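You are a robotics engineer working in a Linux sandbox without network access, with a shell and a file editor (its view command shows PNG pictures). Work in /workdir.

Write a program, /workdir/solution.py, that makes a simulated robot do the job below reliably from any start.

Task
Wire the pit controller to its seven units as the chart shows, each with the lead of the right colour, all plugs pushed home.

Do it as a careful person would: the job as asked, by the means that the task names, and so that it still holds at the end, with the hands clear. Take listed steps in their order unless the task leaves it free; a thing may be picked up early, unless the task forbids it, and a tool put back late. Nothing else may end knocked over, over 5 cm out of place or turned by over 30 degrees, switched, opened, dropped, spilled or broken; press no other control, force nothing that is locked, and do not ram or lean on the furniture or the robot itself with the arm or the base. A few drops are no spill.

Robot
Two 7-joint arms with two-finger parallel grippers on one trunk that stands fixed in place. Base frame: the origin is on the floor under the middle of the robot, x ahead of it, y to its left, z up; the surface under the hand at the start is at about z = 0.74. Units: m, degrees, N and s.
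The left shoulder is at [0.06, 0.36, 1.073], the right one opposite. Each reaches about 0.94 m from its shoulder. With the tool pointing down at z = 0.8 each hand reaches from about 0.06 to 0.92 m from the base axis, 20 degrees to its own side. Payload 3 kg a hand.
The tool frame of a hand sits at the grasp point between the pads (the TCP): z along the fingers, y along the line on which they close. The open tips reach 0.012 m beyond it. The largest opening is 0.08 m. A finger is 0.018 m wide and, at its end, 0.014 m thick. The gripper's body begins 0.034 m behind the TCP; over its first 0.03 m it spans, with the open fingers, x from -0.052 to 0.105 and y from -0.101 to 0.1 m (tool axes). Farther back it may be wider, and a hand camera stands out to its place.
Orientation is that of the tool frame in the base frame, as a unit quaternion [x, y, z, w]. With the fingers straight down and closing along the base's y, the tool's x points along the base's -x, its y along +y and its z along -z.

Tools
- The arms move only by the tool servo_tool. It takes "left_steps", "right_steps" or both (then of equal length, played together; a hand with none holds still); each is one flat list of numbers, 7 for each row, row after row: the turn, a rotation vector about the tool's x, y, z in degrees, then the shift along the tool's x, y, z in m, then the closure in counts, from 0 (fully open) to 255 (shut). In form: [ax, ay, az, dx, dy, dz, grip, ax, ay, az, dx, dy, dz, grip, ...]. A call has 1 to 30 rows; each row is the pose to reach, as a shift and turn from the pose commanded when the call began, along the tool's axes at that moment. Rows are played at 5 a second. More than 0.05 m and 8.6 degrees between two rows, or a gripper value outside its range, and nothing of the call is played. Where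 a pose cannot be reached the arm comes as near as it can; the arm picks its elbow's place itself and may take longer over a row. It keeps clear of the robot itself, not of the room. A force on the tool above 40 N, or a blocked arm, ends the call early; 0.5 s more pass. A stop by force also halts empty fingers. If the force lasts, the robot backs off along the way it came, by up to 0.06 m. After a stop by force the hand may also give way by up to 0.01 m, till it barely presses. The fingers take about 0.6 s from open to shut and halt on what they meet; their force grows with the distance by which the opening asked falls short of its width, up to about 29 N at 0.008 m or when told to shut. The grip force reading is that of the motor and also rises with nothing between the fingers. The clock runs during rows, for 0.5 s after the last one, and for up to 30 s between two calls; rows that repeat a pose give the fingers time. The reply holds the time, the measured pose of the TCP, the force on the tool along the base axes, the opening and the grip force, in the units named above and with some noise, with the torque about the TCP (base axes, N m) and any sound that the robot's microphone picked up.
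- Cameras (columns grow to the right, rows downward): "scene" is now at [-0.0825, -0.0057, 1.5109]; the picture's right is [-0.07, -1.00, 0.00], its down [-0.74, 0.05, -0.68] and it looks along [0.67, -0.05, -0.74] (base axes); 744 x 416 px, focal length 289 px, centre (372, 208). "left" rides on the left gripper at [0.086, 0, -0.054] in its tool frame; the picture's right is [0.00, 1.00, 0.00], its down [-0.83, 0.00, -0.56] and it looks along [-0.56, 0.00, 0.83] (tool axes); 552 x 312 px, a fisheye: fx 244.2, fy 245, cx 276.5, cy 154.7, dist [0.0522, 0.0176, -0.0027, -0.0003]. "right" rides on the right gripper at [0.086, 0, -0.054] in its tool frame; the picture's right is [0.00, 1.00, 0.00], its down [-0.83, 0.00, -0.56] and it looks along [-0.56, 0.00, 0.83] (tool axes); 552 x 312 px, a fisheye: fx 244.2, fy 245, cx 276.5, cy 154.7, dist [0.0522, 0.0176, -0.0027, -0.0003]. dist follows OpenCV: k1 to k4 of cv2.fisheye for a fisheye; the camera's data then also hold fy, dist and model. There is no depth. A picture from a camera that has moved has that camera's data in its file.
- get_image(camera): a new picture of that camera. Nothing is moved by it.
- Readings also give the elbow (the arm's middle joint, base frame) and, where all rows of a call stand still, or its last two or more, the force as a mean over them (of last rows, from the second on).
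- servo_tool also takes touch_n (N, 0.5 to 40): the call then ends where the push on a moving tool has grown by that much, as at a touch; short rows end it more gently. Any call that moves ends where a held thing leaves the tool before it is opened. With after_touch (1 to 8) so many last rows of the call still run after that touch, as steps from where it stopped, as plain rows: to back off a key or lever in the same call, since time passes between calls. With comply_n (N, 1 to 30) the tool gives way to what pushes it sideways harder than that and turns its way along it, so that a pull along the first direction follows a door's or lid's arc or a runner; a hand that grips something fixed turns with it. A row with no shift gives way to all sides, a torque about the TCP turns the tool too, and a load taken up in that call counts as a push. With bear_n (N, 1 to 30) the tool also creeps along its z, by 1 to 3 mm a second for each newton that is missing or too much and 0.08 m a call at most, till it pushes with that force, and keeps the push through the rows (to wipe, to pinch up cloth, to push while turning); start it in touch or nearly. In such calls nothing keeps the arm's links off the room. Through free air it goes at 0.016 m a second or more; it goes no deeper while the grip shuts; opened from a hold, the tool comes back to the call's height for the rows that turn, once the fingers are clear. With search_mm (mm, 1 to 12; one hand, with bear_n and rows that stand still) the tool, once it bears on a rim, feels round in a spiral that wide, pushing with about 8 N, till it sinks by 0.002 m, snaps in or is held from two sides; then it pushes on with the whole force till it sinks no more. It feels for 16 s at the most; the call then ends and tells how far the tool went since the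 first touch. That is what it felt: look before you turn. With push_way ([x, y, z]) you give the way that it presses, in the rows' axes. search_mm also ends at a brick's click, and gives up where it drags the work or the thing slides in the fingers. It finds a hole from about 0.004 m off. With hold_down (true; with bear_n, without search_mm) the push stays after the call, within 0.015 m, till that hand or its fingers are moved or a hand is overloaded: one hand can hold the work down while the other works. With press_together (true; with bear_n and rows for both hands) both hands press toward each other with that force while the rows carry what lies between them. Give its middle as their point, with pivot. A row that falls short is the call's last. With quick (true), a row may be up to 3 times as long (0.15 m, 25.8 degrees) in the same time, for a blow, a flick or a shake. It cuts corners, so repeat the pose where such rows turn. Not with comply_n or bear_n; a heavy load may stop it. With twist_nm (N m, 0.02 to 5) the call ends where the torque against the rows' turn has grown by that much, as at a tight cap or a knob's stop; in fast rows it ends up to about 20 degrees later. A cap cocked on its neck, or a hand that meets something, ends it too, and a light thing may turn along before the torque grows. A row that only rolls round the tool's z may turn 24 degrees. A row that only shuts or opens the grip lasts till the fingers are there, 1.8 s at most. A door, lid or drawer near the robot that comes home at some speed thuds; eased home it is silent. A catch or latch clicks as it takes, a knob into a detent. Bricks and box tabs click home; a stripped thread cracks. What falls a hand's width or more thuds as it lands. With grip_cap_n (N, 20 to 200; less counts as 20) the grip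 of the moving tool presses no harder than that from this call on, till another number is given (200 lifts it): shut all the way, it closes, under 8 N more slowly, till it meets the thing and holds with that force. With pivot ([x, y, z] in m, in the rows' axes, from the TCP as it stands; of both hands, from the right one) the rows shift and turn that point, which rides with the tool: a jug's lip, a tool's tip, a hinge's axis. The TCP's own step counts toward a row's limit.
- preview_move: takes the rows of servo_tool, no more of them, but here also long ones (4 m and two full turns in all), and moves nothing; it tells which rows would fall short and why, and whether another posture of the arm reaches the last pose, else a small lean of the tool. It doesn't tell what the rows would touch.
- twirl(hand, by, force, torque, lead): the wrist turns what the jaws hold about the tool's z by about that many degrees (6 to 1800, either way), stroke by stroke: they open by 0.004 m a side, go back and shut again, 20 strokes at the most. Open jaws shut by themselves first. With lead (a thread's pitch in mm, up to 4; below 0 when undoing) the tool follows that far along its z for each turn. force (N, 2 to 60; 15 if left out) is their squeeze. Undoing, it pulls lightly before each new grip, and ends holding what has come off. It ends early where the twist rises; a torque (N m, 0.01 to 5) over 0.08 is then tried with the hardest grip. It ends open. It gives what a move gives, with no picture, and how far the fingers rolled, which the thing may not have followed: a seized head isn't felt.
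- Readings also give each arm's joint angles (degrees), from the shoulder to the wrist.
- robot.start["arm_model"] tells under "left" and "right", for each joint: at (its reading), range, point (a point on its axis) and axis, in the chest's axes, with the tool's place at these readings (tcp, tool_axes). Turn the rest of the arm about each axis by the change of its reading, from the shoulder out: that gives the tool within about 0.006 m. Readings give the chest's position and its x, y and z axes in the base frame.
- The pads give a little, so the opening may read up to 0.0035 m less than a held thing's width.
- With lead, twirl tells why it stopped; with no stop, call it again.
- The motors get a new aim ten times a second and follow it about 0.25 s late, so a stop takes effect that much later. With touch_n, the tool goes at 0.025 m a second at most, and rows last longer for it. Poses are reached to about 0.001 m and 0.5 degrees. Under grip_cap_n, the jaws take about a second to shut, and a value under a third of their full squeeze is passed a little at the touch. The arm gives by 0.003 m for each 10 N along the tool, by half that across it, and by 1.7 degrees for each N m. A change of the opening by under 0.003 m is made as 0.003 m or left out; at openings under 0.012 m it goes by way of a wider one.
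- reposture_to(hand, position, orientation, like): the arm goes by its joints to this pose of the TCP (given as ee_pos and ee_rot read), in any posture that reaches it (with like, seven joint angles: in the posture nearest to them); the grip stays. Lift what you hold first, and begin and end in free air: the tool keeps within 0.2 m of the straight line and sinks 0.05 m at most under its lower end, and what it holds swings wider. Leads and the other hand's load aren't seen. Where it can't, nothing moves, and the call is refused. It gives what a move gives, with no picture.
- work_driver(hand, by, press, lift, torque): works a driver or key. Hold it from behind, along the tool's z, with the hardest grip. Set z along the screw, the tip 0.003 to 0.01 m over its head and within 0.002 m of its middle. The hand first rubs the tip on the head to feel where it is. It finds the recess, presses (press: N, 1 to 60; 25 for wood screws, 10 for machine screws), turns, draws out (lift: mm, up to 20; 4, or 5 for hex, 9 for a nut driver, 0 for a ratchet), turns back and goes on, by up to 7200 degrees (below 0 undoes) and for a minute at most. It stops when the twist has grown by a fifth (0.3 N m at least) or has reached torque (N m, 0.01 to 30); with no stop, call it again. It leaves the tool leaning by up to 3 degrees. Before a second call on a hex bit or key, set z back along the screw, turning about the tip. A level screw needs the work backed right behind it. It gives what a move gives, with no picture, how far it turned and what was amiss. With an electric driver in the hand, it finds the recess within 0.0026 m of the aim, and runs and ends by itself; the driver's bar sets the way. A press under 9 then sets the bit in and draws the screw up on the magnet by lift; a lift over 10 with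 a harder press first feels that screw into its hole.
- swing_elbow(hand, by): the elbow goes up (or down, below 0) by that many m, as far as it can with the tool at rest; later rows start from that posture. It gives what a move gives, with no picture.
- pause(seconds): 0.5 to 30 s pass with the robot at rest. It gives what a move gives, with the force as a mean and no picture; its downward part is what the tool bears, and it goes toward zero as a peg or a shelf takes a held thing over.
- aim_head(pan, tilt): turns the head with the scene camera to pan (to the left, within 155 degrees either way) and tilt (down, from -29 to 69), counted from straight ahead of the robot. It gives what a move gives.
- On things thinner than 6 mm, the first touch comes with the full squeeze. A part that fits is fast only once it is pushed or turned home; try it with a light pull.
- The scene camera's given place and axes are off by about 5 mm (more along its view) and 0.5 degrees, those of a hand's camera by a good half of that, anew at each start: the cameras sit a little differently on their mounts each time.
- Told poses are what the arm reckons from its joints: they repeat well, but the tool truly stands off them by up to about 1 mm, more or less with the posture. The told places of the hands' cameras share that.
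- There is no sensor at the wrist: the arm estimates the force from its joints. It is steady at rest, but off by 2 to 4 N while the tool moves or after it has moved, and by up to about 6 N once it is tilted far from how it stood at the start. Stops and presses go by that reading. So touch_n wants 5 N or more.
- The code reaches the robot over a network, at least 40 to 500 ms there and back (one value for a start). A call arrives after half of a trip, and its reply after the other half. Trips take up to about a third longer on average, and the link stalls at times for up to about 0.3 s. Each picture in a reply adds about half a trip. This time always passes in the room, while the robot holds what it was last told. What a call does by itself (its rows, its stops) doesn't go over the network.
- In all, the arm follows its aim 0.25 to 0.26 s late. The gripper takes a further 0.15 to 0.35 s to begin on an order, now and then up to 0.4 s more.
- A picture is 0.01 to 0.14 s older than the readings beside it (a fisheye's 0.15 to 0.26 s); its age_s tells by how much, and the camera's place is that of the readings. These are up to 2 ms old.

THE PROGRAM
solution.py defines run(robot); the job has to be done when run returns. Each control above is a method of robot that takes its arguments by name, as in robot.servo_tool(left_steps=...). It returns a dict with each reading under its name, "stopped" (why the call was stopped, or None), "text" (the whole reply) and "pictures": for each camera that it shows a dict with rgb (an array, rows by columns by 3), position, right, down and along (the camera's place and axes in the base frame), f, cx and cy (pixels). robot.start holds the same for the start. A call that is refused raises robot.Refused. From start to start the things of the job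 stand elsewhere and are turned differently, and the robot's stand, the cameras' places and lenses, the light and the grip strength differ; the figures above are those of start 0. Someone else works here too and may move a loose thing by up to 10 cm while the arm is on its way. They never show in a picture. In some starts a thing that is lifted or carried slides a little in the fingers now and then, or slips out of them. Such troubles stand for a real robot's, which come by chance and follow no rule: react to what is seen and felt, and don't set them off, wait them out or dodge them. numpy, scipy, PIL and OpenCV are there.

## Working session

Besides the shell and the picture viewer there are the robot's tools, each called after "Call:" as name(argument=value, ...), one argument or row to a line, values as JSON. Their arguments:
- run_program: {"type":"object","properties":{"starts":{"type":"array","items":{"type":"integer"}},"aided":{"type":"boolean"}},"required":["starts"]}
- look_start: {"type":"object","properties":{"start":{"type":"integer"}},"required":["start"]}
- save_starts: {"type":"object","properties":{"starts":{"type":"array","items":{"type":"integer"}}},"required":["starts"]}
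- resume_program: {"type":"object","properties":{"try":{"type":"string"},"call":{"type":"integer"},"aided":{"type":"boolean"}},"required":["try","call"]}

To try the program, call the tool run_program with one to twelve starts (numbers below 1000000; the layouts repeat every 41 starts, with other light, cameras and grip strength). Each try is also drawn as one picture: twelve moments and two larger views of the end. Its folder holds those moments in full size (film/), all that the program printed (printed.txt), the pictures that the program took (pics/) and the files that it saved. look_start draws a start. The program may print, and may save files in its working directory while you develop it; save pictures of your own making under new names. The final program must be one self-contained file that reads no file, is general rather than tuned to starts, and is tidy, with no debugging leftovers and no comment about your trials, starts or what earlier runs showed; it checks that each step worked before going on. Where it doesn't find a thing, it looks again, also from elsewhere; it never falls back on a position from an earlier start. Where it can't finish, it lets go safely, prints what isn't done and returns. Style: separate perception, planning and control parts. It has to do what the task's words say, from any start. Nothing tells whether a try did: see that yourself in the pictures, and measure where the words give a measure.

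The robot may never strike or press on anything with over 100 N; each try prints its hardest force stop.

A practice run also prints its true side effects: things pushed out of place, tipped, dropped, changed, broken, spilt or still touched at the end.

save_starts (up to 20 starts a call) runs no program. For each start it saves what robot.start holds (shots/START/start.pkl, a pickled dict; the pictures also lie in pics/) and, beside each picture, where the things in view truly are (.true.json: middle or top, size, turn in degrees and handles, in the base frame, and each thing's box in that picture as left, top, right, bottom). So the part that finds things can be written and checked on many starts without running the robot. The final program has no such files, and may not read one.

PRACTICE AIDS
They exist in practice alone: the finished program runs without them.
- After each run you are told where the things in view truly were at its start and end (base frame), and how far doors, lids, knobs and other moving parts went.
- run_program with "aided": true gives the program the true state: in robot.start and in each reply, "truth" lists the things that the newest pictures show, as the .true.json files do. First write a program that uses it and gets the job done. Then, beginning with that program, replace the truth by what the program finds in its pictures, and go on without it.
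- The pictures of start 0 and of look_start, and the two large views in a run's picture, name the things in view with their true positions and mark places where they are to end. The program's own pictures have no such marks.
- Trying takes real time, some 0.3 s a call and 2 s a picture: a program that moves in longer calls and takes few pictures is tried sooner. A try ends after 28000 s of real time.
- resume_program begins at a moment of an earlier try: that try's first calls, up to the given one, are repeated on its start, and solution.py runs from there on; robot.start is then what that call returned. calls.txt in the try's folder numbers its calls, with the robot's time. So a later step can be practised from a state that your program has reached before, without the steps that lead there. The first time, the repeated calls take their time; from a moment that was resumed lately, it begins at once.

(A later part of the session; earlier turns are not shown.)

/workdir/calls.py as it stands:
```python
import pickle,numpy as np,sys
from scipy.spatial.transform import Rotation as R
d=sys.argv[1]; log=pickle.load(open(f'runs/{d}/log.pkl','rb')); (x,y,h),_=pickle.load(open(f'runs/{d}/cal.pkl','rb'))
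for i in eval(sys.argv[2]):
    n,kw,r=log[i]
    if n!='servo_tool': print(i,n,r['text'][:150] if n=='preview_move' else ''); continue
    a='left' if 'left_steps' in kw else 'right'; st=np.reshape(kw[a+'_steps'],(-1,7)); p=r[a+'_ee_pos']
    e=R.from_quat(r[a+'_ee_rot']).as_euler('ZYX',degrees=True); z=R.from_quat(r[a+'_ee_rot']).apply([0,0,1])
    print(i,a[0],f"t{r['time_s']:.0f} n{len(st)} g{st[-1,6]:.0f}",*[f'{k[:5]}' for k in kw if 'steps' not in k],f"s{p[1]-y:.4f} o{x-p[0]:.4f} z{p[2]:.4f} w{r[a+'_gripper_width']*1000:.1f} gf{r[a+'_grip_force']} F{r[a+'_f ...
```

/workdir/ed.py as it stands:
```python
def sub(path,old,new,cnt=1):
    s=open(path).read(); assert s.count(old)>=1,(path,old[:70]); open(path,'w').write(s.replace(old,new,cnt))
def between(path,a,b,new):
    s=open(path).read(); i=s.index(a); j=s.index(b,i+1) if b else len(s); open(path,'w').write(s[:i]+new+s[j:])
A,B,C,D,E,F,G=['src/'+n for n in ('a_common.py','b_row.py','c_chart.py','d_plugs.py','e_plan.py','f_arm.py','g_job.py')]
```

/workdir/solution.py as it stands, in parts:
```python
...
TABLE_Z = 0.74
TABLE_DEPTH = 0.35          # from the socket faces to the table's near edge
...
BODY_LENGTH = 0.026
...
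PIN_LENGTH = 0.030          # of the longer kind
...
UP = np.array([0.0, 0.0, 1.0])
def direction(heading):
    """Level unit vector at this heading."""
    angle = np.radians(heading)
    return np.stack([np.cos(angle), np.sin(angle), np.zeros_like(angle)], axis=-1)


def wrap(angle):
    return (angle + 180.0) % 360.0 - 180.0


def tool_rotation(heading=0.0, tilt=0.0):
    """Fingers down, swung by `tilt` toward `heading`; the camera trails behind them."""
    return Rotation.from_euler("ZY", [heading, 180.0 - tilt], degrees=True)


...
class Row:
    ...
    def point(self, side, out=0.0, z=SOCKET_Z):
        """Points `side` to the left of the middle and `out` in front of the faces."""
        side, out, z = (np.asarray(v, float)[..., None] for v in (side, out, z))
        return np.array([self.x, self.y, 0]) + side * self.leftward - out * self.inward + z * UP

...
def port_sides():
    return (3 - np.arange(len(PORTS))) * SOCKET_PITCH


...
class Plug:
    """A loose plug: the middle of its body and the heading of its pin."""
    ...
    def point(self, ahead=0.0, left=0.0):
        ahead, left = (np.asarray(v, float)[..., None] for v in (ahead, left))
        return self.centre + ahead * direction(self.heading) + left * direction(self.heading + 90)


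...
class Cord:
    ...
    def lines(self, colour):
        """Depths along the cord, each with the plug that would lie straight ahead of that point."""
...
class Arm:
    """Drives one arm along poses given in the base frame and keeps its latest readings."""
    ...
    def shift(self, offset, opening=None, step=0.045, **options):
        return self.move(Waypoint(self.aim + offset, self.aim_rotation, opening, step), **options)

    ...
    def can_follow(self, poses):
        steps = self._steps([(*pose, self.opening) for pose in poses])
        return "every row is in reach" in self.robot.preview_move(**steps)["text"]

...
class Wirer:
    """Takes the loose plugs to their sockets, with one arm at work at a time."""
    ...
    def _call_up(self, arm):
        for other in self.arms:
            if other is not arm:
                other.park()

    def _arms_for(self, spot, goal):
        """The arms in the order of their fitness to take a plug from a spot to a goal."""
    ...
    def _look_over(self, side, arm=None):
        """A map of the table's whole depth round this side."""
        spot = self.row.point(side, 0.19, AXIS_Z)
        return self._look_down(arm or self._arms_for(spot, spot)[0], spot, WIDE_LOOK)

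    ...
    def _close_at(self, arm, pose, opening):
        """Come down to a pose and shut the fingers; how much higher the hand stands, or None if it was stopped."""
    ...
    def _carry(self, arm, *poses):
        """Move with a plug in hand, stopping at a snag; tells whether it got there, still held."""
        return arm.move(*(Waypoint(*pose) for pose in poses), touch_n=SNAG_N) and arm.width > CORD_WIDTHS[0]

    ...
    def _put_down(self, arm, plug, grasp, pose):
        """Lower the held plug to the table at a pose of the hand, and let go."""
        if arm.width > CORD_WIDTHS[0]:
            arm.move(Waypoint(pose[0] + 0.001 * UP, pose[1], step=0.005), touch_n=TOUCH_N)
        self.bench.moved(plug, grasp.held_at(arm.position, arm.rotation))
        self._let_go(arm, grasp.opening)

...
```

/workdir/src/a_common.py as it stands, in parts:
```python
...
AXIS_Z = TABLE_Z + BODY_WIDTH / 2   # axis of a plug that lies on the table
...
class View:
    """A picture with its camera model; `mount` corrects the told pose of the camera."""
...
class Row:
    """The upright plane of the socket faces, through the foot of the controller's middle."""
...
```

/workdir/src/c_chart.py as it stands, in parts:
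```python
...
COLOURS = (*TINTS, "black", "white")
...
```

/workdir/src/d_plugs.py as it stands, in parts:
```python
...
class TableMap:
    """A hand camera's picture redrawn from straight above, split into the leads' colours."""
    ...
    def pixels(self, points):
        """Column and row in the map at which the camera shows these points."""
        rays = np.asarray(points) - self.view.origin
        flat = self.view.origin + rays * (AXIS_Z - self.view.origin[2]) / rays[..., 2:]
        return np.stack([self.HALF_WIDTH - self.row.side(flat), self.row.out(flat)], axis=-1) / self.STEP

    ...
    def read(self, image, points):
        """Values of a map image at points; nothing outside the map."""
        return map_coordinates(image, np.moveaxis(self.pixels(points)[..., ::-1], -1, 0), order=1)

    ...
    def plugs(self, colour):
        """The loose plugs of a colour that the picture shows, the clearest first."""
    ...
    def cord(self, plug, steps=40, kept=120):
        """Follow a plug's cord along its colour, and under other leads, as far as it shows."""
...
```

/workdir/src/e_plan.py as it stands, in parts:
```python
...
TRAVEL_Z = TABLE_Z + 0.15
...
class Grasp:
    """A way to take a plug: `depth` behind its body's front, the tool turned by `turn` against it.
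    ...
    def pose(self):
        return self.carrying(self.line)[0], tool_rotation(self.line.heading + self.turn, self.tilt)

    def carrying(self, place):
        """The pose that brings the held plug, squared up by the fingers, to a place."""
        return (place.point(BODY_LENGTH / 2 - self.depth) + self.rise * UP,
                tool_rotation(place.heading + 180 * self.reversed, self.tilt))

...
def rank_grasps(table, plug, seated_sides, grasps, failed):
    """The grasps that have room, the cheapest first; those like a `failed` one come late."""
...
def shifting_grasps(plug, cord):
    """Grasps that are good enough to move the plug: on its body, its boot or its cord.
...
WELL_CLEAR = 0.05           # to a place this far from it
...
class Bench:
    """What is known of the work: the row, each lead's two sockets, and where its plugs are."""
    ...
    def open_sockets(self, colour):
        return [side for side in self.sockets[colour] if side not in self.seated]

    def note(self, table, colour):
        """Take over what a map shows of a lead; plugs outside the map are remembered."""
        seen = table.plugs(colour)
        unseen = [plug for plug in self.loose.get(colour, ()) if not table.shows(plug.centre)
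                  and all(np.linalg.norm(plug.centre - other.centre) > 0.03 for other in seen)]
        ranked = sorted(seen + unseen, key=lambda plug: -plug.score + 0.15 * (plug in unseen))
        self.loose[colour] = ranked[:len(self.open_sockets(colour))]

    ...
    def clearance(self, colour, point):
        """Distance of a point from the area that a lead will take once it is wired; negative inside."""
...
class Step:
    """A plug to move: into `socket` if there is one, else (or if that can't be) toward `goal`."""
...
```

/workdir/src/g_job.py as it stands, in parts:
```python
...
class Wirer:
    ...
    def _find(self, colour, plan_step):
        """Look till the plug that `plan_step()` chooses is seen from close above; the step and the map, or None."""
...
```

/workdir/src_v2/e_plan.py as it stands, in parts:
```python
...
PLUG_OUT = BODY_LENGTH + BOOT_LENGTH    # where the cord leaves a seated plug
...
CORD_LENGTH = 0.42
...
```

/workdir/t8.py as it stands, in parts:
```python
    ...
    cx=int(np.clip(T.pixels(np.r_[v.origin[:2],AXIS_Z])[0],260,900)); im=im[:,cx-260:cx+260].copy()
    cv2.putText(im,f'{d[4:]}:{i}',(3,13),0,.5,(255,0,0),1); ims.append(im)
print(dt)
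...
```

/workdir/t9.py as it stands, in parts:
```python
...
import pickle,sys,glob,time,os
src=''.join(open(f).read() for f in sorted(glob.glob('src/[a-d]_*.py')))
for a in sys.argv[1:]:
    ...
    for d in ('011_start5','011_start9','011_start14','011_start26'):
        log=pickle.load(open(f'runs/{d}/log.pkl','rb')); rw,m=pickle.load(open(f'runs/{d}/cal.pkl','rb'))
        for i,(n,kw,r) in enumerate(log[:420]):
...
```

View /workdir/v/m0.png

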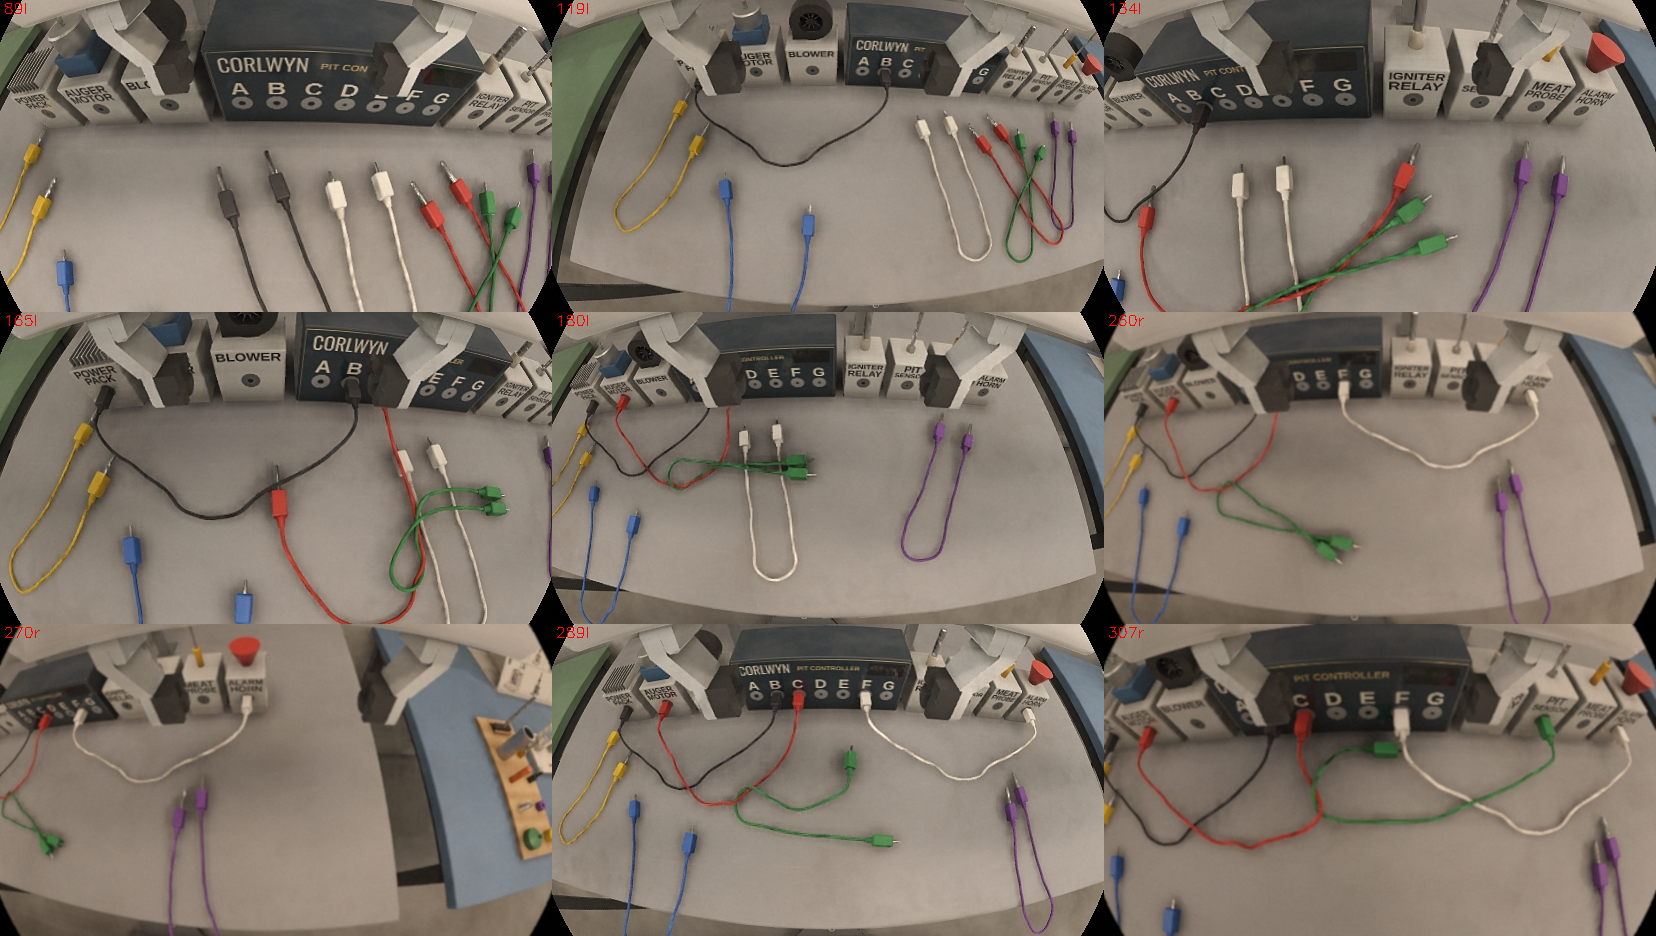

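```bash
cd /workdir && python3 t8.py 012_start55:307 012_start55:323 012_start55:357 012_start55:393 012_start55:612 012_start55:682; python3 calls.py 012_start55 "range(311,322)"
```

```text
0.007610321044921875
311 get_image 
312 preview_move every row is in reach
313 r t875 n9 g153 s0.0282 o0.0839 z0.7990 w32.4 gf0.1 F[1.2, -0.7, 0.0]  
314 r t878 n10 g153 touch s0.0288 o0.0849 z0.7564 w32.4 gf0.1 F[-0.4, -0.2, 2.0]   the force on the tool changed by as much as was asked; the 
315 r t880 n3 g255 s0.0285 o0.0854 z0.7562 w3.8 gf26.3 F[0.1, -0.3, 1.9]  
316 r t881 n1 g255 s0.0281 o0.0860 z0.7607 w3.8 gf25.8 F[-0.1, -0.2, -1.6]  
317 r t883 n8 g255 touch s0.0275 o0.0977 z0.7753 w3.8 gf26.1 F[2.9, -0.1, -0.3]   the force on the tool changed by as much as was asked; the 
318 r t885 n2 g255 touch s0.0280 o0.0868 z0.7773 w3.8 gf26.0 F[-1.7, -1.5, -1.5]  
319 r t887 n5 g255 touch s0.0281 o0.0847 z0.7560 w3.8 gf26.1 F[1.3, -1.0, 2.9]  
320 r t889 n3 g153 s0.0280 o0.0847 z0.7553 w31.9 gf0.0 F[1.3, -0.7, 0.1]  
321 r t895 n3 g153 touch s0.0281 o0.0853 z0.8892 w31.9 gf0.1 F[1.4, -0.7, -0.4]  
```

View /workdir/v/m0.png

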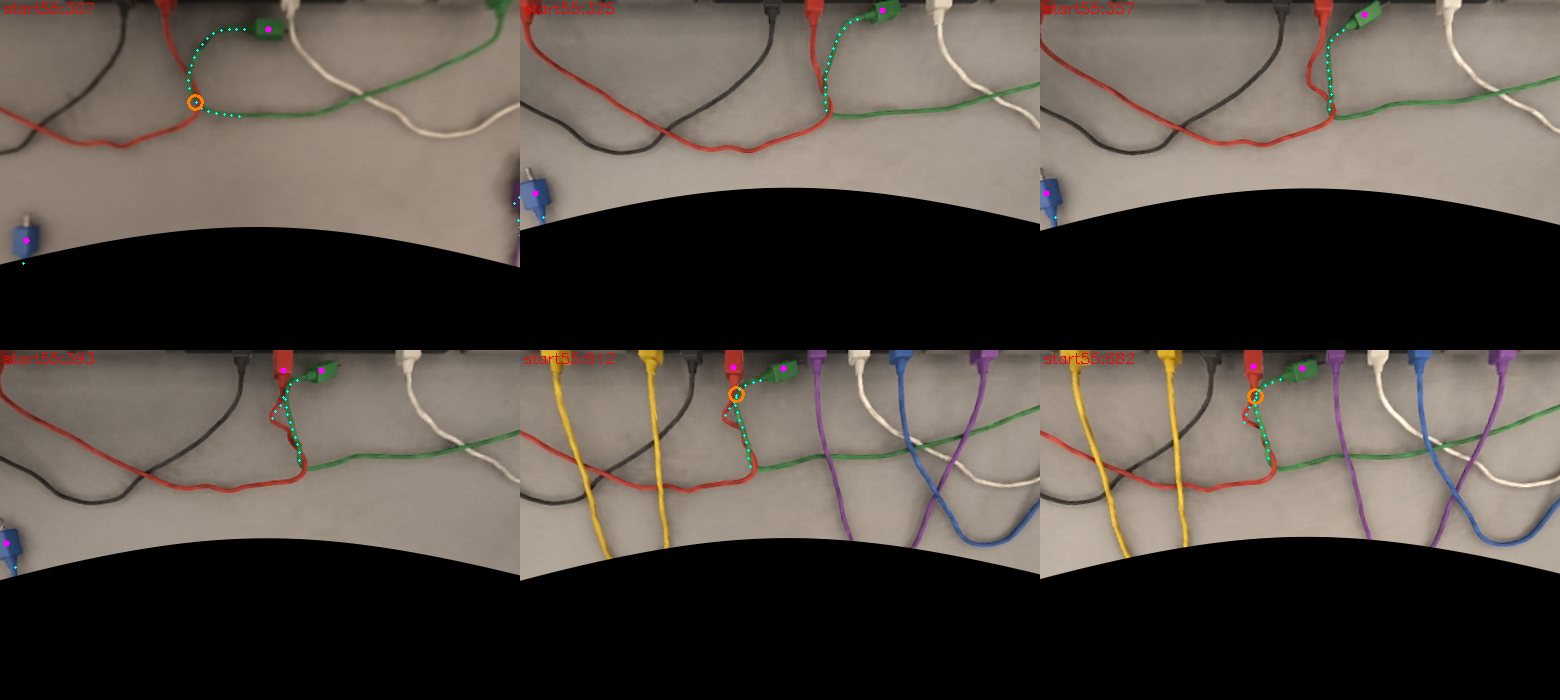

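```bash
cd /workdir && ./tr.sh 012_start77 all | cut -c1-170 | sed -n '1,45p' | grep -E "blue|yellow|^\("
```

```text
(black red green white purple blue yellow)
36 blue(s.252 o.038 h-19 q.76)>aside
39 yellow(s.303 o.072 h5 q.84)>aside shif l d13 V z4 c.04 to s.287 o.210
52 yellow(s.355 o.080 h9 q.83)>aside shif l d13 V z4 c.06 to s.375 o.150
97 blue(s.201 o.079 h-12 q.77)>aside shif l d13 V z4 c.07 to s.175 o.180
110 blue(s.149 o.156 h-22 q.87)>aside w19.6 shif l d13 V z4 c.12 to s.112 o.165
125 blue(s.252 o.037 h-27 q.75)>aside shif l d13 turn15 z4 c.65 to s.287 o.150
138 blue(s.115 o.140 h-11 q.88)>aside w19.4 shif l d13 V z4 c.07 to s.112 o.240
(purple white blue yellow)
356 blue(s.312 o.134 h77 q.75)>[s.175 o.134 z.747] shif l d6 V z4 c.51 to s.187 o.090
371 blue(s.112 o.237 h-67 q.82)>[s-.094 o.210 z.747] w19.6 shif l d13 V z4 c.35 to s-.088 o.255
384 blue(s.194 o.122 h27 q.56)>[s-.027 o.130 z.747] _carry!w14.0 [s.182 o.137 z.839]  STOP shif l d13 V z4 c1.67 to s-.013 o.135 FAIL
398 blue(s.206 o.113 h55 q.36)>[s.033 o.130 z.747] w.0 shif l d142 V z1 c1.99 to s.037 o.135 FAIL
436 blue  notfound == blue  failed
504 yellow(s.378 o.137 h76 q.76)>S.190 plug l d26 z2 c.00
519 yellow(s.129 o.136 h-54 q.87)>S.108 w19.2 _carry!w19.2 [s.144 o.161 z.825]  STOP shif l d6 V z4 c2.26 to s.150 o.210 FAIL
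533 yellow(s.141 o.140 h-49 q.87)>S.108 w19.5 _carry!w19.4 [s.155 o.173 z.826]  STOP shif l d13 V z4 c2.29 to s.150 o.225 FAIL
547 yellow(s.147 o.140 h-37 q.91)>S.108 w2.1 _carry!w2.1 [s.218 o.215 z.823]  STOP shif l d82 V z1 c1.68 to s.150 o.225 FAIL
561 yellow(s.146 o.150 h-43 q.90)>S.108 close!w27.9 [s.151 o.155 z.762]  STOP shif l d20 V z4 c3.48 to s.150 o.225 FAIL
569 yellow(s.150 o.147 h-34 q.93)>S.108 w2.7 _carry!w2.7 [s.212 o.223 z.784]  STOP shif l d82 turn-15 V z1 c3.72 to s.150 o.225 FAIL
583 yellow(s.150 o.154 h-36 q.93)>S.108 w3.0 _carry!w3.0 [s.215 o.219 z.778]  STOP shif l d82 V z1 c4.53 to s.150 o.225 FAIL
597 yellow(s.149 o.156 h-36 q.93)>S.108 w2.7 _carry!w2.9 [s.219 o.220 z.774]  STOP shif l d94 turn-30 V z1 c5.89 to s.150 o.225 FAIL
611 yellow(s.150 o.159 h-50 q.75)>S.108 w2.3 _carry!w2.3 [s.232 o.196 z.825]  STOP shif l d130 turn180 V z1 c2.13 to s.150 o.225 FAIL
625 yellow(s.151 o.160 h-48 q.83)>S.108 w2.9 _carry!w2.9 [s.219 o.209 z.838]  STOP shif r d106 V z1 c2.04 to s.150 o.225 FAIL
643 yellow(s.157 o.163 h-49 q.73)>S.108 w2.1 _carry!w2.1 [s.235 o.221 z.848]  STOP shif r d82 V z1 c1.77 to s.150 o.240 FAIL
657 yellow(s.179 o.178 h-77 q.70)>S.108 shif r d20 V z4 c.89 to s.150 o.255
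670 yellow(s.171 o.225 h-156 q.94)>S.108 w4.8 plug l d26 z2 c.00 FAIL
690 yellow(s.157 o.233 h-122 q.87)>S.108 plug l d26 z2 c.00
710 blue(s.195 o.118 h-3 q.64)>[s.050 o.130 z.747] _carry!w14.2 [s.182 o.130 z.861]  STOP shif l d6 V z4 c3.73 to s.037 o.135 FAIL
```

```bash
cd /workdir && python3 t8.py 012_start77:37 012_start77:98 012_start77:139 012_start77:357 012_start77:385 012_start77:399 012_start77:520 012_start77:658 012_start77:711
```

```text
0.006860256195068359
```

View /workdir/v/m0.png

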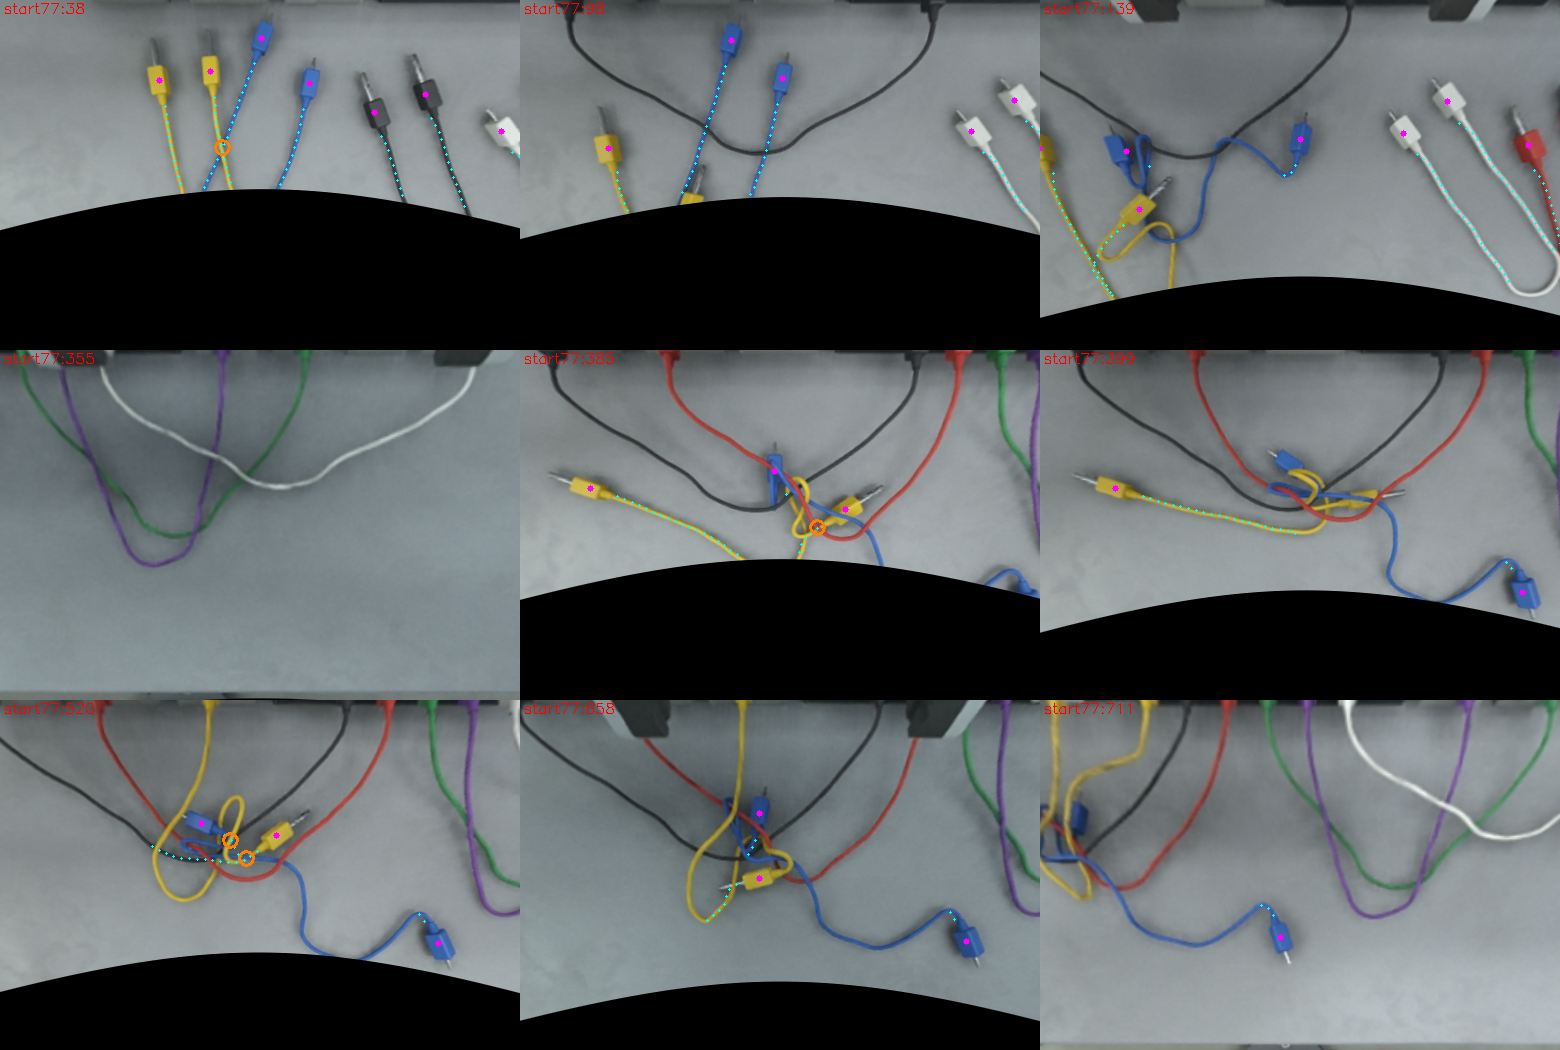

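```bash
cd /workdir && cp -r src src_v3 && cat build.sh && cat > t10.py <<'E'
"""t10.py RUN:call ... full traces with coverings"""
import pickle,sys,glob,time
for f in sorted(glob.glob('src/[a-d]_*.py')): exec(open(f).read())
ims=[]
for a in sys.argv[1:]:
    d,k=a.split(':'); k=int(k)
    log=pickle.load(open(f'runs/{d}/log.pkl','rb')); rw,m=pickle.load(open(f'runs/{d}/cal.pkl','rb')); row=Row(*rw)
    i,c,p=min([(i,c,p) for i,(n,kw,r) in enumerate(log) if n=='get_image' for c,p in r['pictures'].items()],key=lambda x:abs(x[0]-k))
    v=View(p,m[c]); T=TableMap(v,row); im=np.clip(T.rgb,0,255).astype(np.uint8).copy()
    for col in COLOURS:
        for pl in T.plugs(col)[:2]:
            if pl.score<0.5: continue
            cd=T.cord(pl,steps=58)
            px=T.pixels(cd.points)
            for q in px[::3]: cv2.circle(im,tuple(int(round(x)) for x in q),0,(0,255,255),-1)
            cv2.circle(im,tuple(int(x) for x in T.pixels(pl.centre)),3,(255,0,255),-1)
            others=T.valid-T.bare-T.shares[col]
            for q in px[(T.read(others,cd.points)>0.6)&(T.read(np.minimum(1.5*T.shares[col],1),cd.points)<0.4)]: cv2.circle(im,tuple(int(x) for x in q),9,(255,128,0),1)
    cx=int(np.clip(T.pixels(np.r_[v.origin[:2],AXIS_Z])[0],400,760)); im=im[:,cx-400:cx+400].copy()
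    cv2.putText(im,f'{d[4:]}:{i}',(3,13),0,.5,(255,0,0),1); ims.append(im)
while len(ims)%2: ims.append(ims[0]*0)
cv2.imwrite('v/m0.png',np.vstack([np.hstack(ims[j:j+2]) for j in range(0,len(ims),2)])[...,::-1])
E
python3 t10.py 012_start77:35 012_start55:35 012_start55:119 012_start50:119 012_start77:96 012_start55:260
```

```text
#!/bin/bash
cd /workdir
cat src/[a-g]_*.py > solution.py
[ "$1" = final ] || cat src/dbg.py >> solution.py
python3 -m py_compile solution.py && wc -l solution.py
```

View /workdir/v/m0.png

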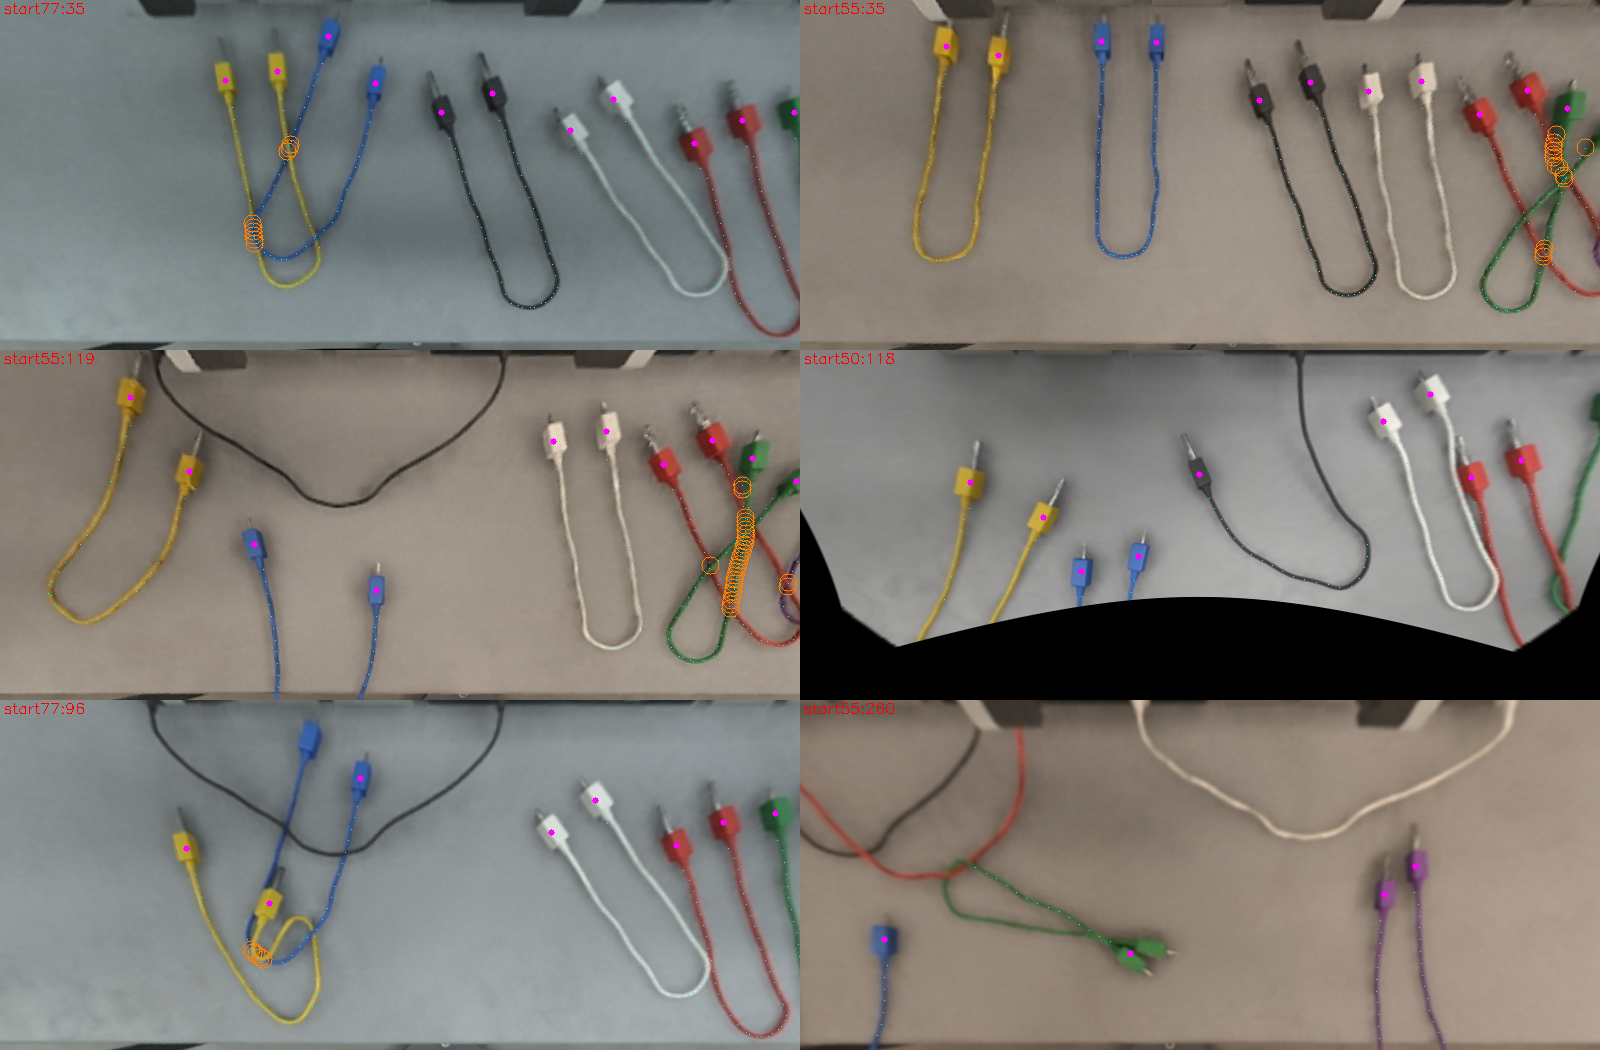

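```bash
cd /workdir && cat >> src/e_plan.py <<'E'


# =============================================================================
# Planning: freeing a lead that crosses others
# =============================================================================

HANGING_END = PLUG_OUT + PIN_LENGTH


def lifting_grasps(plug, cord):
    """Upright pinches about the middle of a cord."""
    return [Grasp(line, depth, turn + flip, 0, 0.03, 0.001, 10 * abs(depth - PLUG_OUT - CORD_LENGTH / 2) + abs(turn) / 40)
            for (depth, line), turn, flip in itertools.product(cord.lines(plug.colour), (0, -20, 20), (0, 180))
            if depth > 0.1 and abs(wrap(line.heading + turn + flip)) < 110]


def laying_places(bench, table, step):
    """Places, the best first, for the two plugs of a lead that is laid down with its cord doubled behind them."""
    row, colour = bench.row, step.plug.colour
    others = table.valid - table.bare - table.shares[colour]
    waiting = sum((table.shares[other] for other in bench.sockets if other != colour and bench.open_sockets(other)),
                  np.zeros_like(others))
    plug_room = np.meshgrid(np.arange(-0.04, 0.04, 0.004), np.arange(-0.05, 0.05, 0.003))
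    cord_room = np.meshgrid(np.arange(-0.24, -0.04, 0.004), np.arange(-0.03, 0.03, 0.003))
    places = []
    for side, out, turn in itertools.product(np.arange(-0.5, 0.51, 0.025), np.arange(0.09, 0.29, 0.02), range(-75, 76, 15)):
        place = Plug(colour, row.point(side, out, AXIS_Z), row.heading + turn)
        bend = place.point(-0.235)
        if abs(side - row.side(step.goal)) < 0.25 and row.out(bend) < TABLE_DEPTH - 0.02 and abs(row.side(bend)) < 0.53:
            cost = (5 * abs(side - row.side(step.goal)) + abs(turn) / 200 + 10 * table.read(waiting, place.point(*cord_room)).mean()
                    + 20 * (1 - table.read(table.valid - others, place.point(*plug_room)).mean()))
            cost += sum(30 * max(WELL_CLEAR - bench.clearance(wired, place.centre), 0) for wired in step.keep_clear_of)
            places.append((cost, place))
    return [place for _, place in sorted(places, key=lambda pair: pair[0])]


def hanging_route(row, grasp, place):
    """Poses that lift a lead by a pinch till both plugs hang free, and lay it down doubled behind a place."""
    (start, rotation), heading = grasp.pose, grasp.line.heading + grasp.turn
    length = max(grasp.slack, CORD_LENGTH - grasp.slack) + HANGING_END
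    across = min(wrap(place.heading + np.array([-90, 90])), key=lambda way: abs(way - heading) + 4 * max(abs(way) - 100, 0))
    tip = place.point(BODY_LENGTH / 2 + PIN_LENGTH)
    laying = [(0, length + 0.06), (0.01, length - 0.02), (0.55 * length, 0.55 * length), (length - 0.005, 0.03)]
    return [(row.point(row.side(start), 0.17, TABLE_Z + length + 0.06), rotation),
            *((tip - back * direction(place.heading) + height * UP, tool_rotation(across)) for back, height in laying)]
E
cat > ex6.py <<'E'
"""ex6.py RUN colour 'seated colours' goalside [keepclear] : harness for the lifting move"""
import pickle,sys,glob,numpy as np
d,colour,seated,at,goal=sys.argv[1:6]; keep=sys.argv[6].split() if len(sys.argv)>6 else []
rw,m=pickle.load(open(f'runs/{d}/cal.pkl','rb'))
src=''.join(open(f).read() for f in sorted(glob.glob('src/[a-g]_*.py')))
src+=f'''
def run(robot):
    arms=[Arm(robot,"left"),Arm(robot,"right")]
    M={ {k:v.tolist() for k,v in m.items()} }
    for a in arms: a.mount=np.array(M[a.name]); a.home_joints=a.joints
    bench=Bench(Row(*{tuple(map(float,rw))}))
    for (c,u),p in zip((("yellow",.19),("black",.385),("red",.285),("green",-.255),("purple",-.18),("white",-.405),("blue",-.33)),port_sides()):
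        bench.sockets[c]=(p,u); bench.loose[c]=[]
        if c in {seated.split()}: bench.seated.update({{p:.014,u:.014}})
    w=Wirer(arms,bench); row=bench.row; colour="{colour}"
    goal=row.point({goal},0.12,AXIS_Z)
    table=w._look_over({at}); bench.note(table,colour)
    step=Step(bench.loose[colour][0],goal,keep_clear_of=tuple({keep}))
    grasps=sorted((g for p in bench.loose[colour] for g in rank_grasps(table,p,bench.seated,lifting_grasps(p,table.cord(p,58)),[])),key=lambda g:g.cost)
    places=laying_places(bench,w._look_over({goal}),step)
    for arm in w._arms_for(grasps[0].pose[0],goal):
        w._call_up(arm)
        plan=next(((g,p) for g in grasps[:4] for p in places[:3] if arm.can_follow([(np.r_[g.pose[0][:2],TRAVEL_Z],g.pose[1]),g.pose,*hanging_route(row,g,p)])),None)
        if plan: break
    g,p=plan
    w._close_at(arm,g.pose,g.opening)
    route=hanging_route(row,g,p)
    arm.shift(0.005*UP)
    ok=[w._carry(arm,route[0])]; robot.get_image(camera="scene")
    ok.append(w._carry(arm,*route[1:])); w._put_down(arm,step.plug,g,(np.r_[route[-1][0][:2],g.pose[0][2]],route[-1][1]))
    w._look_over(({at}+{goal})/2)
    print(ok,round(g.depth,3),round(g.cost,2),round(row.side(p.centre),3),round(row.out(p.centre),3),round(p.heading))
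'''
open('solution.py','w').write(src+open('src/dbg.py').read())
E
python3 ex6.py 012_start77 yellow "" 0.3 0.4 "black red"; python3 calls.py 012_start77 "range(31,37)"; python3 calls.py 012_start55 "[117,118,119,258,259,260]"; python3 calls.py 012_start77 "[94,95,96]"
```

```text
31 r t47 n9 g0 s-0.0607 o0.0460 z1.2006 w80.0 gf0.0 F[-1.3, 0.7, -0.3]  
32 get_image 
33 r t51 n11 g0 s-0.4752 o0.2262 z1.0695 w80.0 gf0.2 F[0.2, -0.1, 1.0]  
34 r t64 n17 g0 s0.2283 o0.2145 z1.0051 w80.0 gf0.0 F[0.4, -0.6, 1.0]  
35 get_image 
36 r t72 n16 g0 s-0.4760 o0.2272 z1.0704 w80.0 gf0.0 F[1.4, -0.2, 0.5]  
117 l t301 n1 g182 touch s0.3846 o0.0486 z0.8906 w23.2 gf0.1 F[0.7, 0.5, -0.4]  
118 l t303 n8 g0 s0.1609 o0.2155 z1.0037 w79.9 gf0.1 F[-0.3, 1.0, 1.2]  
119 get_image 
258 r t728 n1 g182 touch s-0.4053 o0.0491 z0.8912 w23.2 gf0.0 F[-0.5, 0.0, -0.7]  
259 r t731 n9 g0 s-0.1287 o0.2156 z1.0039 w79.9 gf0.0 F[0.2, -1.8, -1.4]  
260 get_image 
94 l t230 n1 g182 touch s0.3840 o0.0455 z0.8899 w23.0 gf0.1 F[0.1, 0.6, 0.5]  
95 l t232 n8 g0 s0.1595 o0.2145 z1.0045 w80.0 gf0.1 F[0.7, 2.2, 0.9]  
96 get_image 
```

Call:
resume_program(
  try="012_start77",
  call=33,
)

```text
start 77: the program ran to its end; ended at 131 s after 19 calls; force stops 0; side effects: none; picture: runs/013_start77/film.png
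truly, at the start (base frame, m): black lead middle [0.455, 0.044, 0.743]; black plug middle [0.572, 0.116, 0.747], turned -70.0 degrees; black plug middle [0.59, 0.065, 0.747], turned -70.0 degrees; red lead middle [0.425, -0.206, 0.743]; red plug middle [0.539, -0.135, 0.747], turned -67.0 degrees; red plug middle [0.562, -0.184, 0.747], turned -71.0 degrees; yellow lead middle [0.477, 0.281, 0.744]; yellow plug middle [0.604, 0.331, 0.747], turned -80.0 degrees; yellow plug middle [0.613, 0.278, 0.748], turned -85.0 degrees; purple lead middle [0.396, -0.418, 0.743]; purple plug middle [0.513, -0.346, 0.747], turned -67.0 degrees; purple plug middle [0.526, -0.389, 0.747], turned -71.0 degrees; green lead middle [0.447, -0.291, 0.743]; green plug middle [0.564, -0.238, 0.747], turned -76.0 degrees; green plug middle [0.576, -0.29, 0.747], turned -81.0 degrees; blue lead middle [0.499, 0.247, 0.745]
truly, at the end (base frame, m): black lead middle [0.455, 0.044, 0.743]; black plug middle [0.572, 0.116, 0.747], turned -70.0 degrees; black plug middle [0.59, 0.065, 0.747], turned -70.0 degrees; red lead middle [0.425, -0.206, 0.743]; red plug middle [0.539, -0.135, 0.747], turned -67.0 degrees; red plug middle [0.562, -0.184, 0.747], turned -71.0 degrees; yellow lead middle [0.355, 0.462, 0.738]; yellow plug middle [0.536, 0.422, 0.747], turned 80.0 degrees; yellow plug middle [0.407, 0.564, 0.747], turned 110.0 degrees; purple lead middle [0.396, -0.418, 0.743]; purple plug middle [0.513, -0.346, 0.747], turned -67.0 degrees; purple plug middle [0.526, -0.389, 0.747], turned -71.0 degrees; green lead middle [0.447, -0.291, 0.743]; green plug middle [0.564, -0.238, 0.747], turned -76.0 degrees; green plug middle [0.576, -0.29, 0.747], turned -81.0 degrees; blue lead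 middle [0.418, 0.326, 0.757]
[True, True] 0.154 0.94 0.45 0.09 -15
```

```bash
cd /workdir && cat > dv.py <<'E'
"""dv.py RUN... : first map, scene while lifted, last picture of a lifting experiment"""
import pickle,cv2,numpy as np,sys
rows=[]
for d in sys.argv[1:]:
    log=pickle.load(open(f'runs/{d}/log.pkl','rb'))
    P=[(c,p['rgb']) for n,kw,r in log if n=='get_image' for c,p in r['pictures'].items()]
    sc=[p for c,p in P if c=='scene']; hd=[p[::-1,::-1][70:,40:512] for c,p in P if c!='scene']
    rows.append(np.hstack([hd[0],cv2.resize(sc[0][60:360,80:664],(472,242)) if sc else hd[0]*0,hd[-1]]))
cv2.imwrite('v/m0.png',np.vstack(rows)[...,::-1])
E
python3 dv.py 013_start77
```

```text
(no output)
```

View /workdir/v/m0.png

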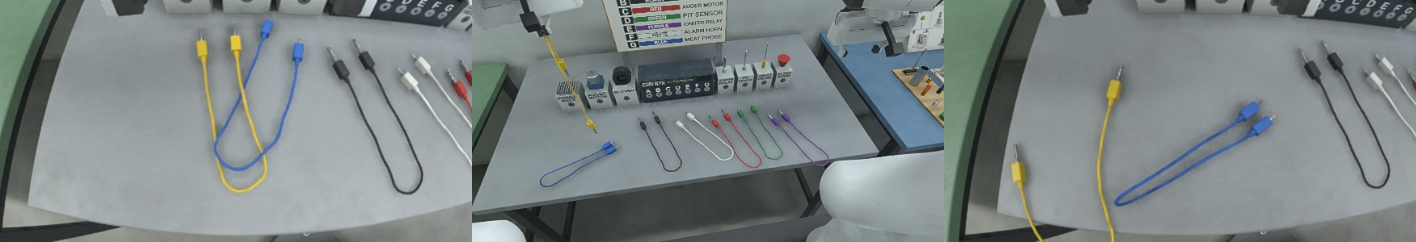

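```bash
cd /workdir && grep -l -i -E "slip|slid|left the tool|leaves" runs/012_*/trace.txt; python3 - <<'E'
import pickle,glob,collections,re
c=collections.Counter()
for f in glob.glob('runs/012_*/log.pkl'):
    for n,kw,r in pickle.load(open(f,'rb')):
        if r.get('stopped'): c[re.sub(r'[\d.]+','#',r['stopped'].split('):')[-1])[:70]]+=1
        if r.get('heard'): c['H '+str(r['heard'])[:40]]+=1
for k,v in c.most_common(12): print(v,k)
E
python3 - <<'E'
from ed import *
between(E,"# =============================================================================\n# Planning: freeing",None,'''# =============================================================================
# Planning: freeing a lead that crosses others
# =============================================================================

HANGING_LENGTH = CORD_LENGTH + PLUG_OUT + PIN_LENGTH


def hanging_route(row, grasp, place, landing):
    """Poses that lift a lead by one end till it hangs free, set the other plug down and lay the cord in a bow."""
    start, rotation = grasp.pose
    side, end = row.side(landing.centre), row.side(place.centre)
    out = row.out(landing.point(BODY_LENGTH / 2 + PIN_LENGTH))
    length = HANGING_LENGTH - grasp.slack
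    way = [(row.side(start), 0.15, 0.2, 30), (row.side(start), 0.17, length + 0.09, 60),
           (side, out, length + 0.09, 60), (side, out, length - 0.01, 60),
           (side + 0.15 * (end - side), out + 0.15, length - 0.11, 60),
           (side + 0.7 * (end - side), out + 0.19, 0.2, 30), (end, row.out(place.centre) + 0.03, 0.06, grasp.tilt)]
    return [(start + 0.03 * UP, rotation),
            *((row.point(side, out, TABLE_Z + height), tool_rotation(row.heading, tilt)) for side, out, height, tilt in way)]
''')
between('ex6.py',"    goal=row.point(","'''\nopen",'''    table=w._look_over({at}); bench.note(table,colour)
    k={goal}
    def plan_step():
        pl=sorted(bench.loose[colour],key=lambda p:row.side(p.centre))[-k]
        return Step(pl,row.point(sorted(bench.sockets[colour])[k],0.11,AXIS_Z))
    step,table=w._find(colour,plan_step)
    grasps=[g for g in rank_grasps(table,step.plug,bench.seated,shifting_grasps(step.plug,table.cord(step.plug)),[]) if not g.reversed]
    mid=np.mean(bench.sockets[colour]); way=2*k-1
    p=Plug(colour,row.point(mid+way*0.13,0.11,AXIS_Z),0); q=Plug(colour,row.point(mid-way*0.13,0.10,AXIS_Z),0)
    for arm in w._arms_for(grasps[0].pose[0],p.centre):
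        w._call_up(arm)
        g=next((g for g in grasps[:4] if arm.can_follow([(np.r_[g.pose[0][:2],TRAVEL_Z],g.pose[1]),g.pose,*hanging_route(row,g,p,q)])),None)
        if g: break
    w._close_at(arm,g.pose,g.opening)
    route=hanging_route(row,g,p,q)
    arm.shift(0.005*UP)
    ok=[w._carry(arm,*route[:3])]; robot.get_image(camera="scene")
    ok.append(w._carry(arm,*route[3:])); w._put_down(arm,step.plug,g,g.carrying(p))
    w._look_over(({at}+mid)/2)
    print(ok,round(g.depth,3),round(g.cost,2),round(row.side(q.centre),3))
''')
E
python3 ex6.py 012_start55 red "black" -0.13 1
```

```text
184  the force on the tool changed by as much as was asked; the commanded 
108 H snap
102  it sank and bears again, or is held from two sides; the commanded pos
5  the force on the tool passed its limit at # N (the readings are from 
1 H thud
```

Call:
resume_program(
  try="012_start55",
  call=118,
)

```text
start 55: the program ran to its end; ended at 397 s after 18 calls; force stops 0; side effects: none; picture: runs/014_start55/film.png
truly, at the start (base frame, m): black lead middle [0.468, 0.075, 0.743]; black plug middle [0.585, 0.148, 0.747], turned -69.0 degrees; black plug middle [0.603, 0.097, 0.747], turned -69.0 degrees; red lead middle [0.463, -0.157, 0.745]; red plug middle [0.57, -0.07, 0.747], turned -62.0 degrees; red plug middle [0.594, -0.118, 0.747], turned -63.0 degrees; yellow lead middle [0.503, 0.454, 0.743]; yellow plug middle [0.64, 0.457, 0.747], turned -100.0 degrees; yellow plug middle [0.631, 0.404, 0.747], turned -100.0 degrees; purple lead middle [0.484, -0.257, 0.743]; purple plug middle [0.614, -0.288, 0.747], turned -112.0 degrees; purple plug middle [0.595, -0.339, 0.747], turned -116.0 degrees; green lead middle [0.449, -0.137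, 0.745]; green plug middle [0.57, -0.164, 0.748], turned 85.0 degrees; green plug middle [0.547, -0.21, 0.747], turned 44.0 degrees; blue lead middle [0.51, 0.279, 0.743]
truly, at the end (base frame, m): black lead middle [0.574, 0.254, 0.757]; black plug middle [0.671, 0.41, 0.78], turned -89.0 degrees; black plug middle [0.671, 0.097, 0.78], turned -90.0 degrees; red lead middle [0.45, 0.207, 0.747]; red plug middle [0.577, 0.319, 0.749], turned -69.0 degrees; red plug middle [0.561, 0.073, 0.747], turned -120.0 degrees; yellow lead middle [0.483, 0.482, 0.743]; yellow plug middle [0.639, 0.457, 0.747], turned -102.0 degrees; yellow plug middle [0.564, 0.398, 0.747], turned -107.0 degrees; purple lead middle [0.484, -0.257, 0.743]; purple plug middle [0.614, -0.288, 0.747], turned -112.0 degrees; purple plug middle [0.595, -0.339, 0.747], turned -116.0 degrees; green lead middle [0.449, -0.093, 0.744]; green plug middle [0.591, -0.079, 0.747], turned -90.0 degrees; green plug middle [0.534, -0.199, 0.747], turned -124.0 degrees; blue lead middle [0.343, 0.287, 0.741]
[True, True] 0.013 0.15 0.03
```

```bash
cd /workdir && python3 ex6.py 012_start55 green "black red white" -0.05 1
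```

```text
(no output)
```

Call:
resume_program(
  try="012_start55",
  call=259,
)

```text
start 55: the program ran to its end; ended at 817 s after 31 calls; force stops 0; side effects: none; picture: runs/015_start55/film.png
truly, at the start (base frame, m): black lead middle [0.468, 0.075, 0.743]; black plug middle [0.585, 0.148, 0.747], turned -69.0 degrees; black plug middle [0.603, 0.097, 0.747], turned -69.0 degrees; red lead middle [0.463, -0.157, 0.745]; red plug middle [0.57, -0.07, 0.747], turned -62.0 degrees; red plug middle [0.594, -0.118, 0.747], turned -63.0 degrees; yellow lead middle [0.503, 0.454, 0.743]; yellow plug middle [0.64, 0.457, 0.747], turned -100.0 degrees; yellow plug middle [0.631, 0.404, 0.747], turned -100.0 degrees; purple lead middle [0.484, -0.257, 0.743]; purple plug middle [0.614, -0.288, 0.747], turned -112.0 degrees; purple plug middle [0.595, -0.339, 0.747], turned -116.0 degrees; green lead middle [0.449, -0.137, 0.745]; green plug middle [0.57, -0.164, 0.748], turned 85.0 degrees; green plug middle [0.547, -0.21, 0.747], turned 44.0 degrees; blue lead middle [0.51, 0.279, 0.743]
truly, at the end (base frame, m): black lead middle [0.572, 0.253, 0.759]; black plug middle [0.671, 0.41, 0.78], turned -89.0 degrees; black plug middle [0.671, 0.097, 0.78], turned -90.0 degrees; red lead middle [0.568, 0.155, 0.77]; red plug middle [0.671, 0.31, 0.78], turned -89.0 degrees; red plug middle [0.671, 0.061, 0.78], turned -90.0 degrees; yellow lead middle [0.483, 0.482, 0.743]; yellow plug middle [0.639, 0.457, 0.747], turned -102.0 degrees; yellow plug middle [0.564, 0.398, 0.747], turned -107.0 degrees; purple lead middle [0.372, -0.314, 0.743]; purple plug middle [0.49, -0.288, 0.747], turned -93.0 degrees; purple plug middle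 [0.518, -0.318, 0.747], turned -85.0 degrees; green lead middle [0.559, -0.01, 0.77]; green plug middle [0.625, -0.118, 0.753], turned -75.0 degrees; green plug middle [0.625, -0.092, 0.749], turned -177.0 degrees; blue lead middle [0.339, 0.282, 0.74]
[False, False] 0.013 0.87 -0.258
```

```bash
cd /workdir && python3 ex6.py 012_start77 blue "black red white green purple" 0.2 0
```

```text
(no output)
```

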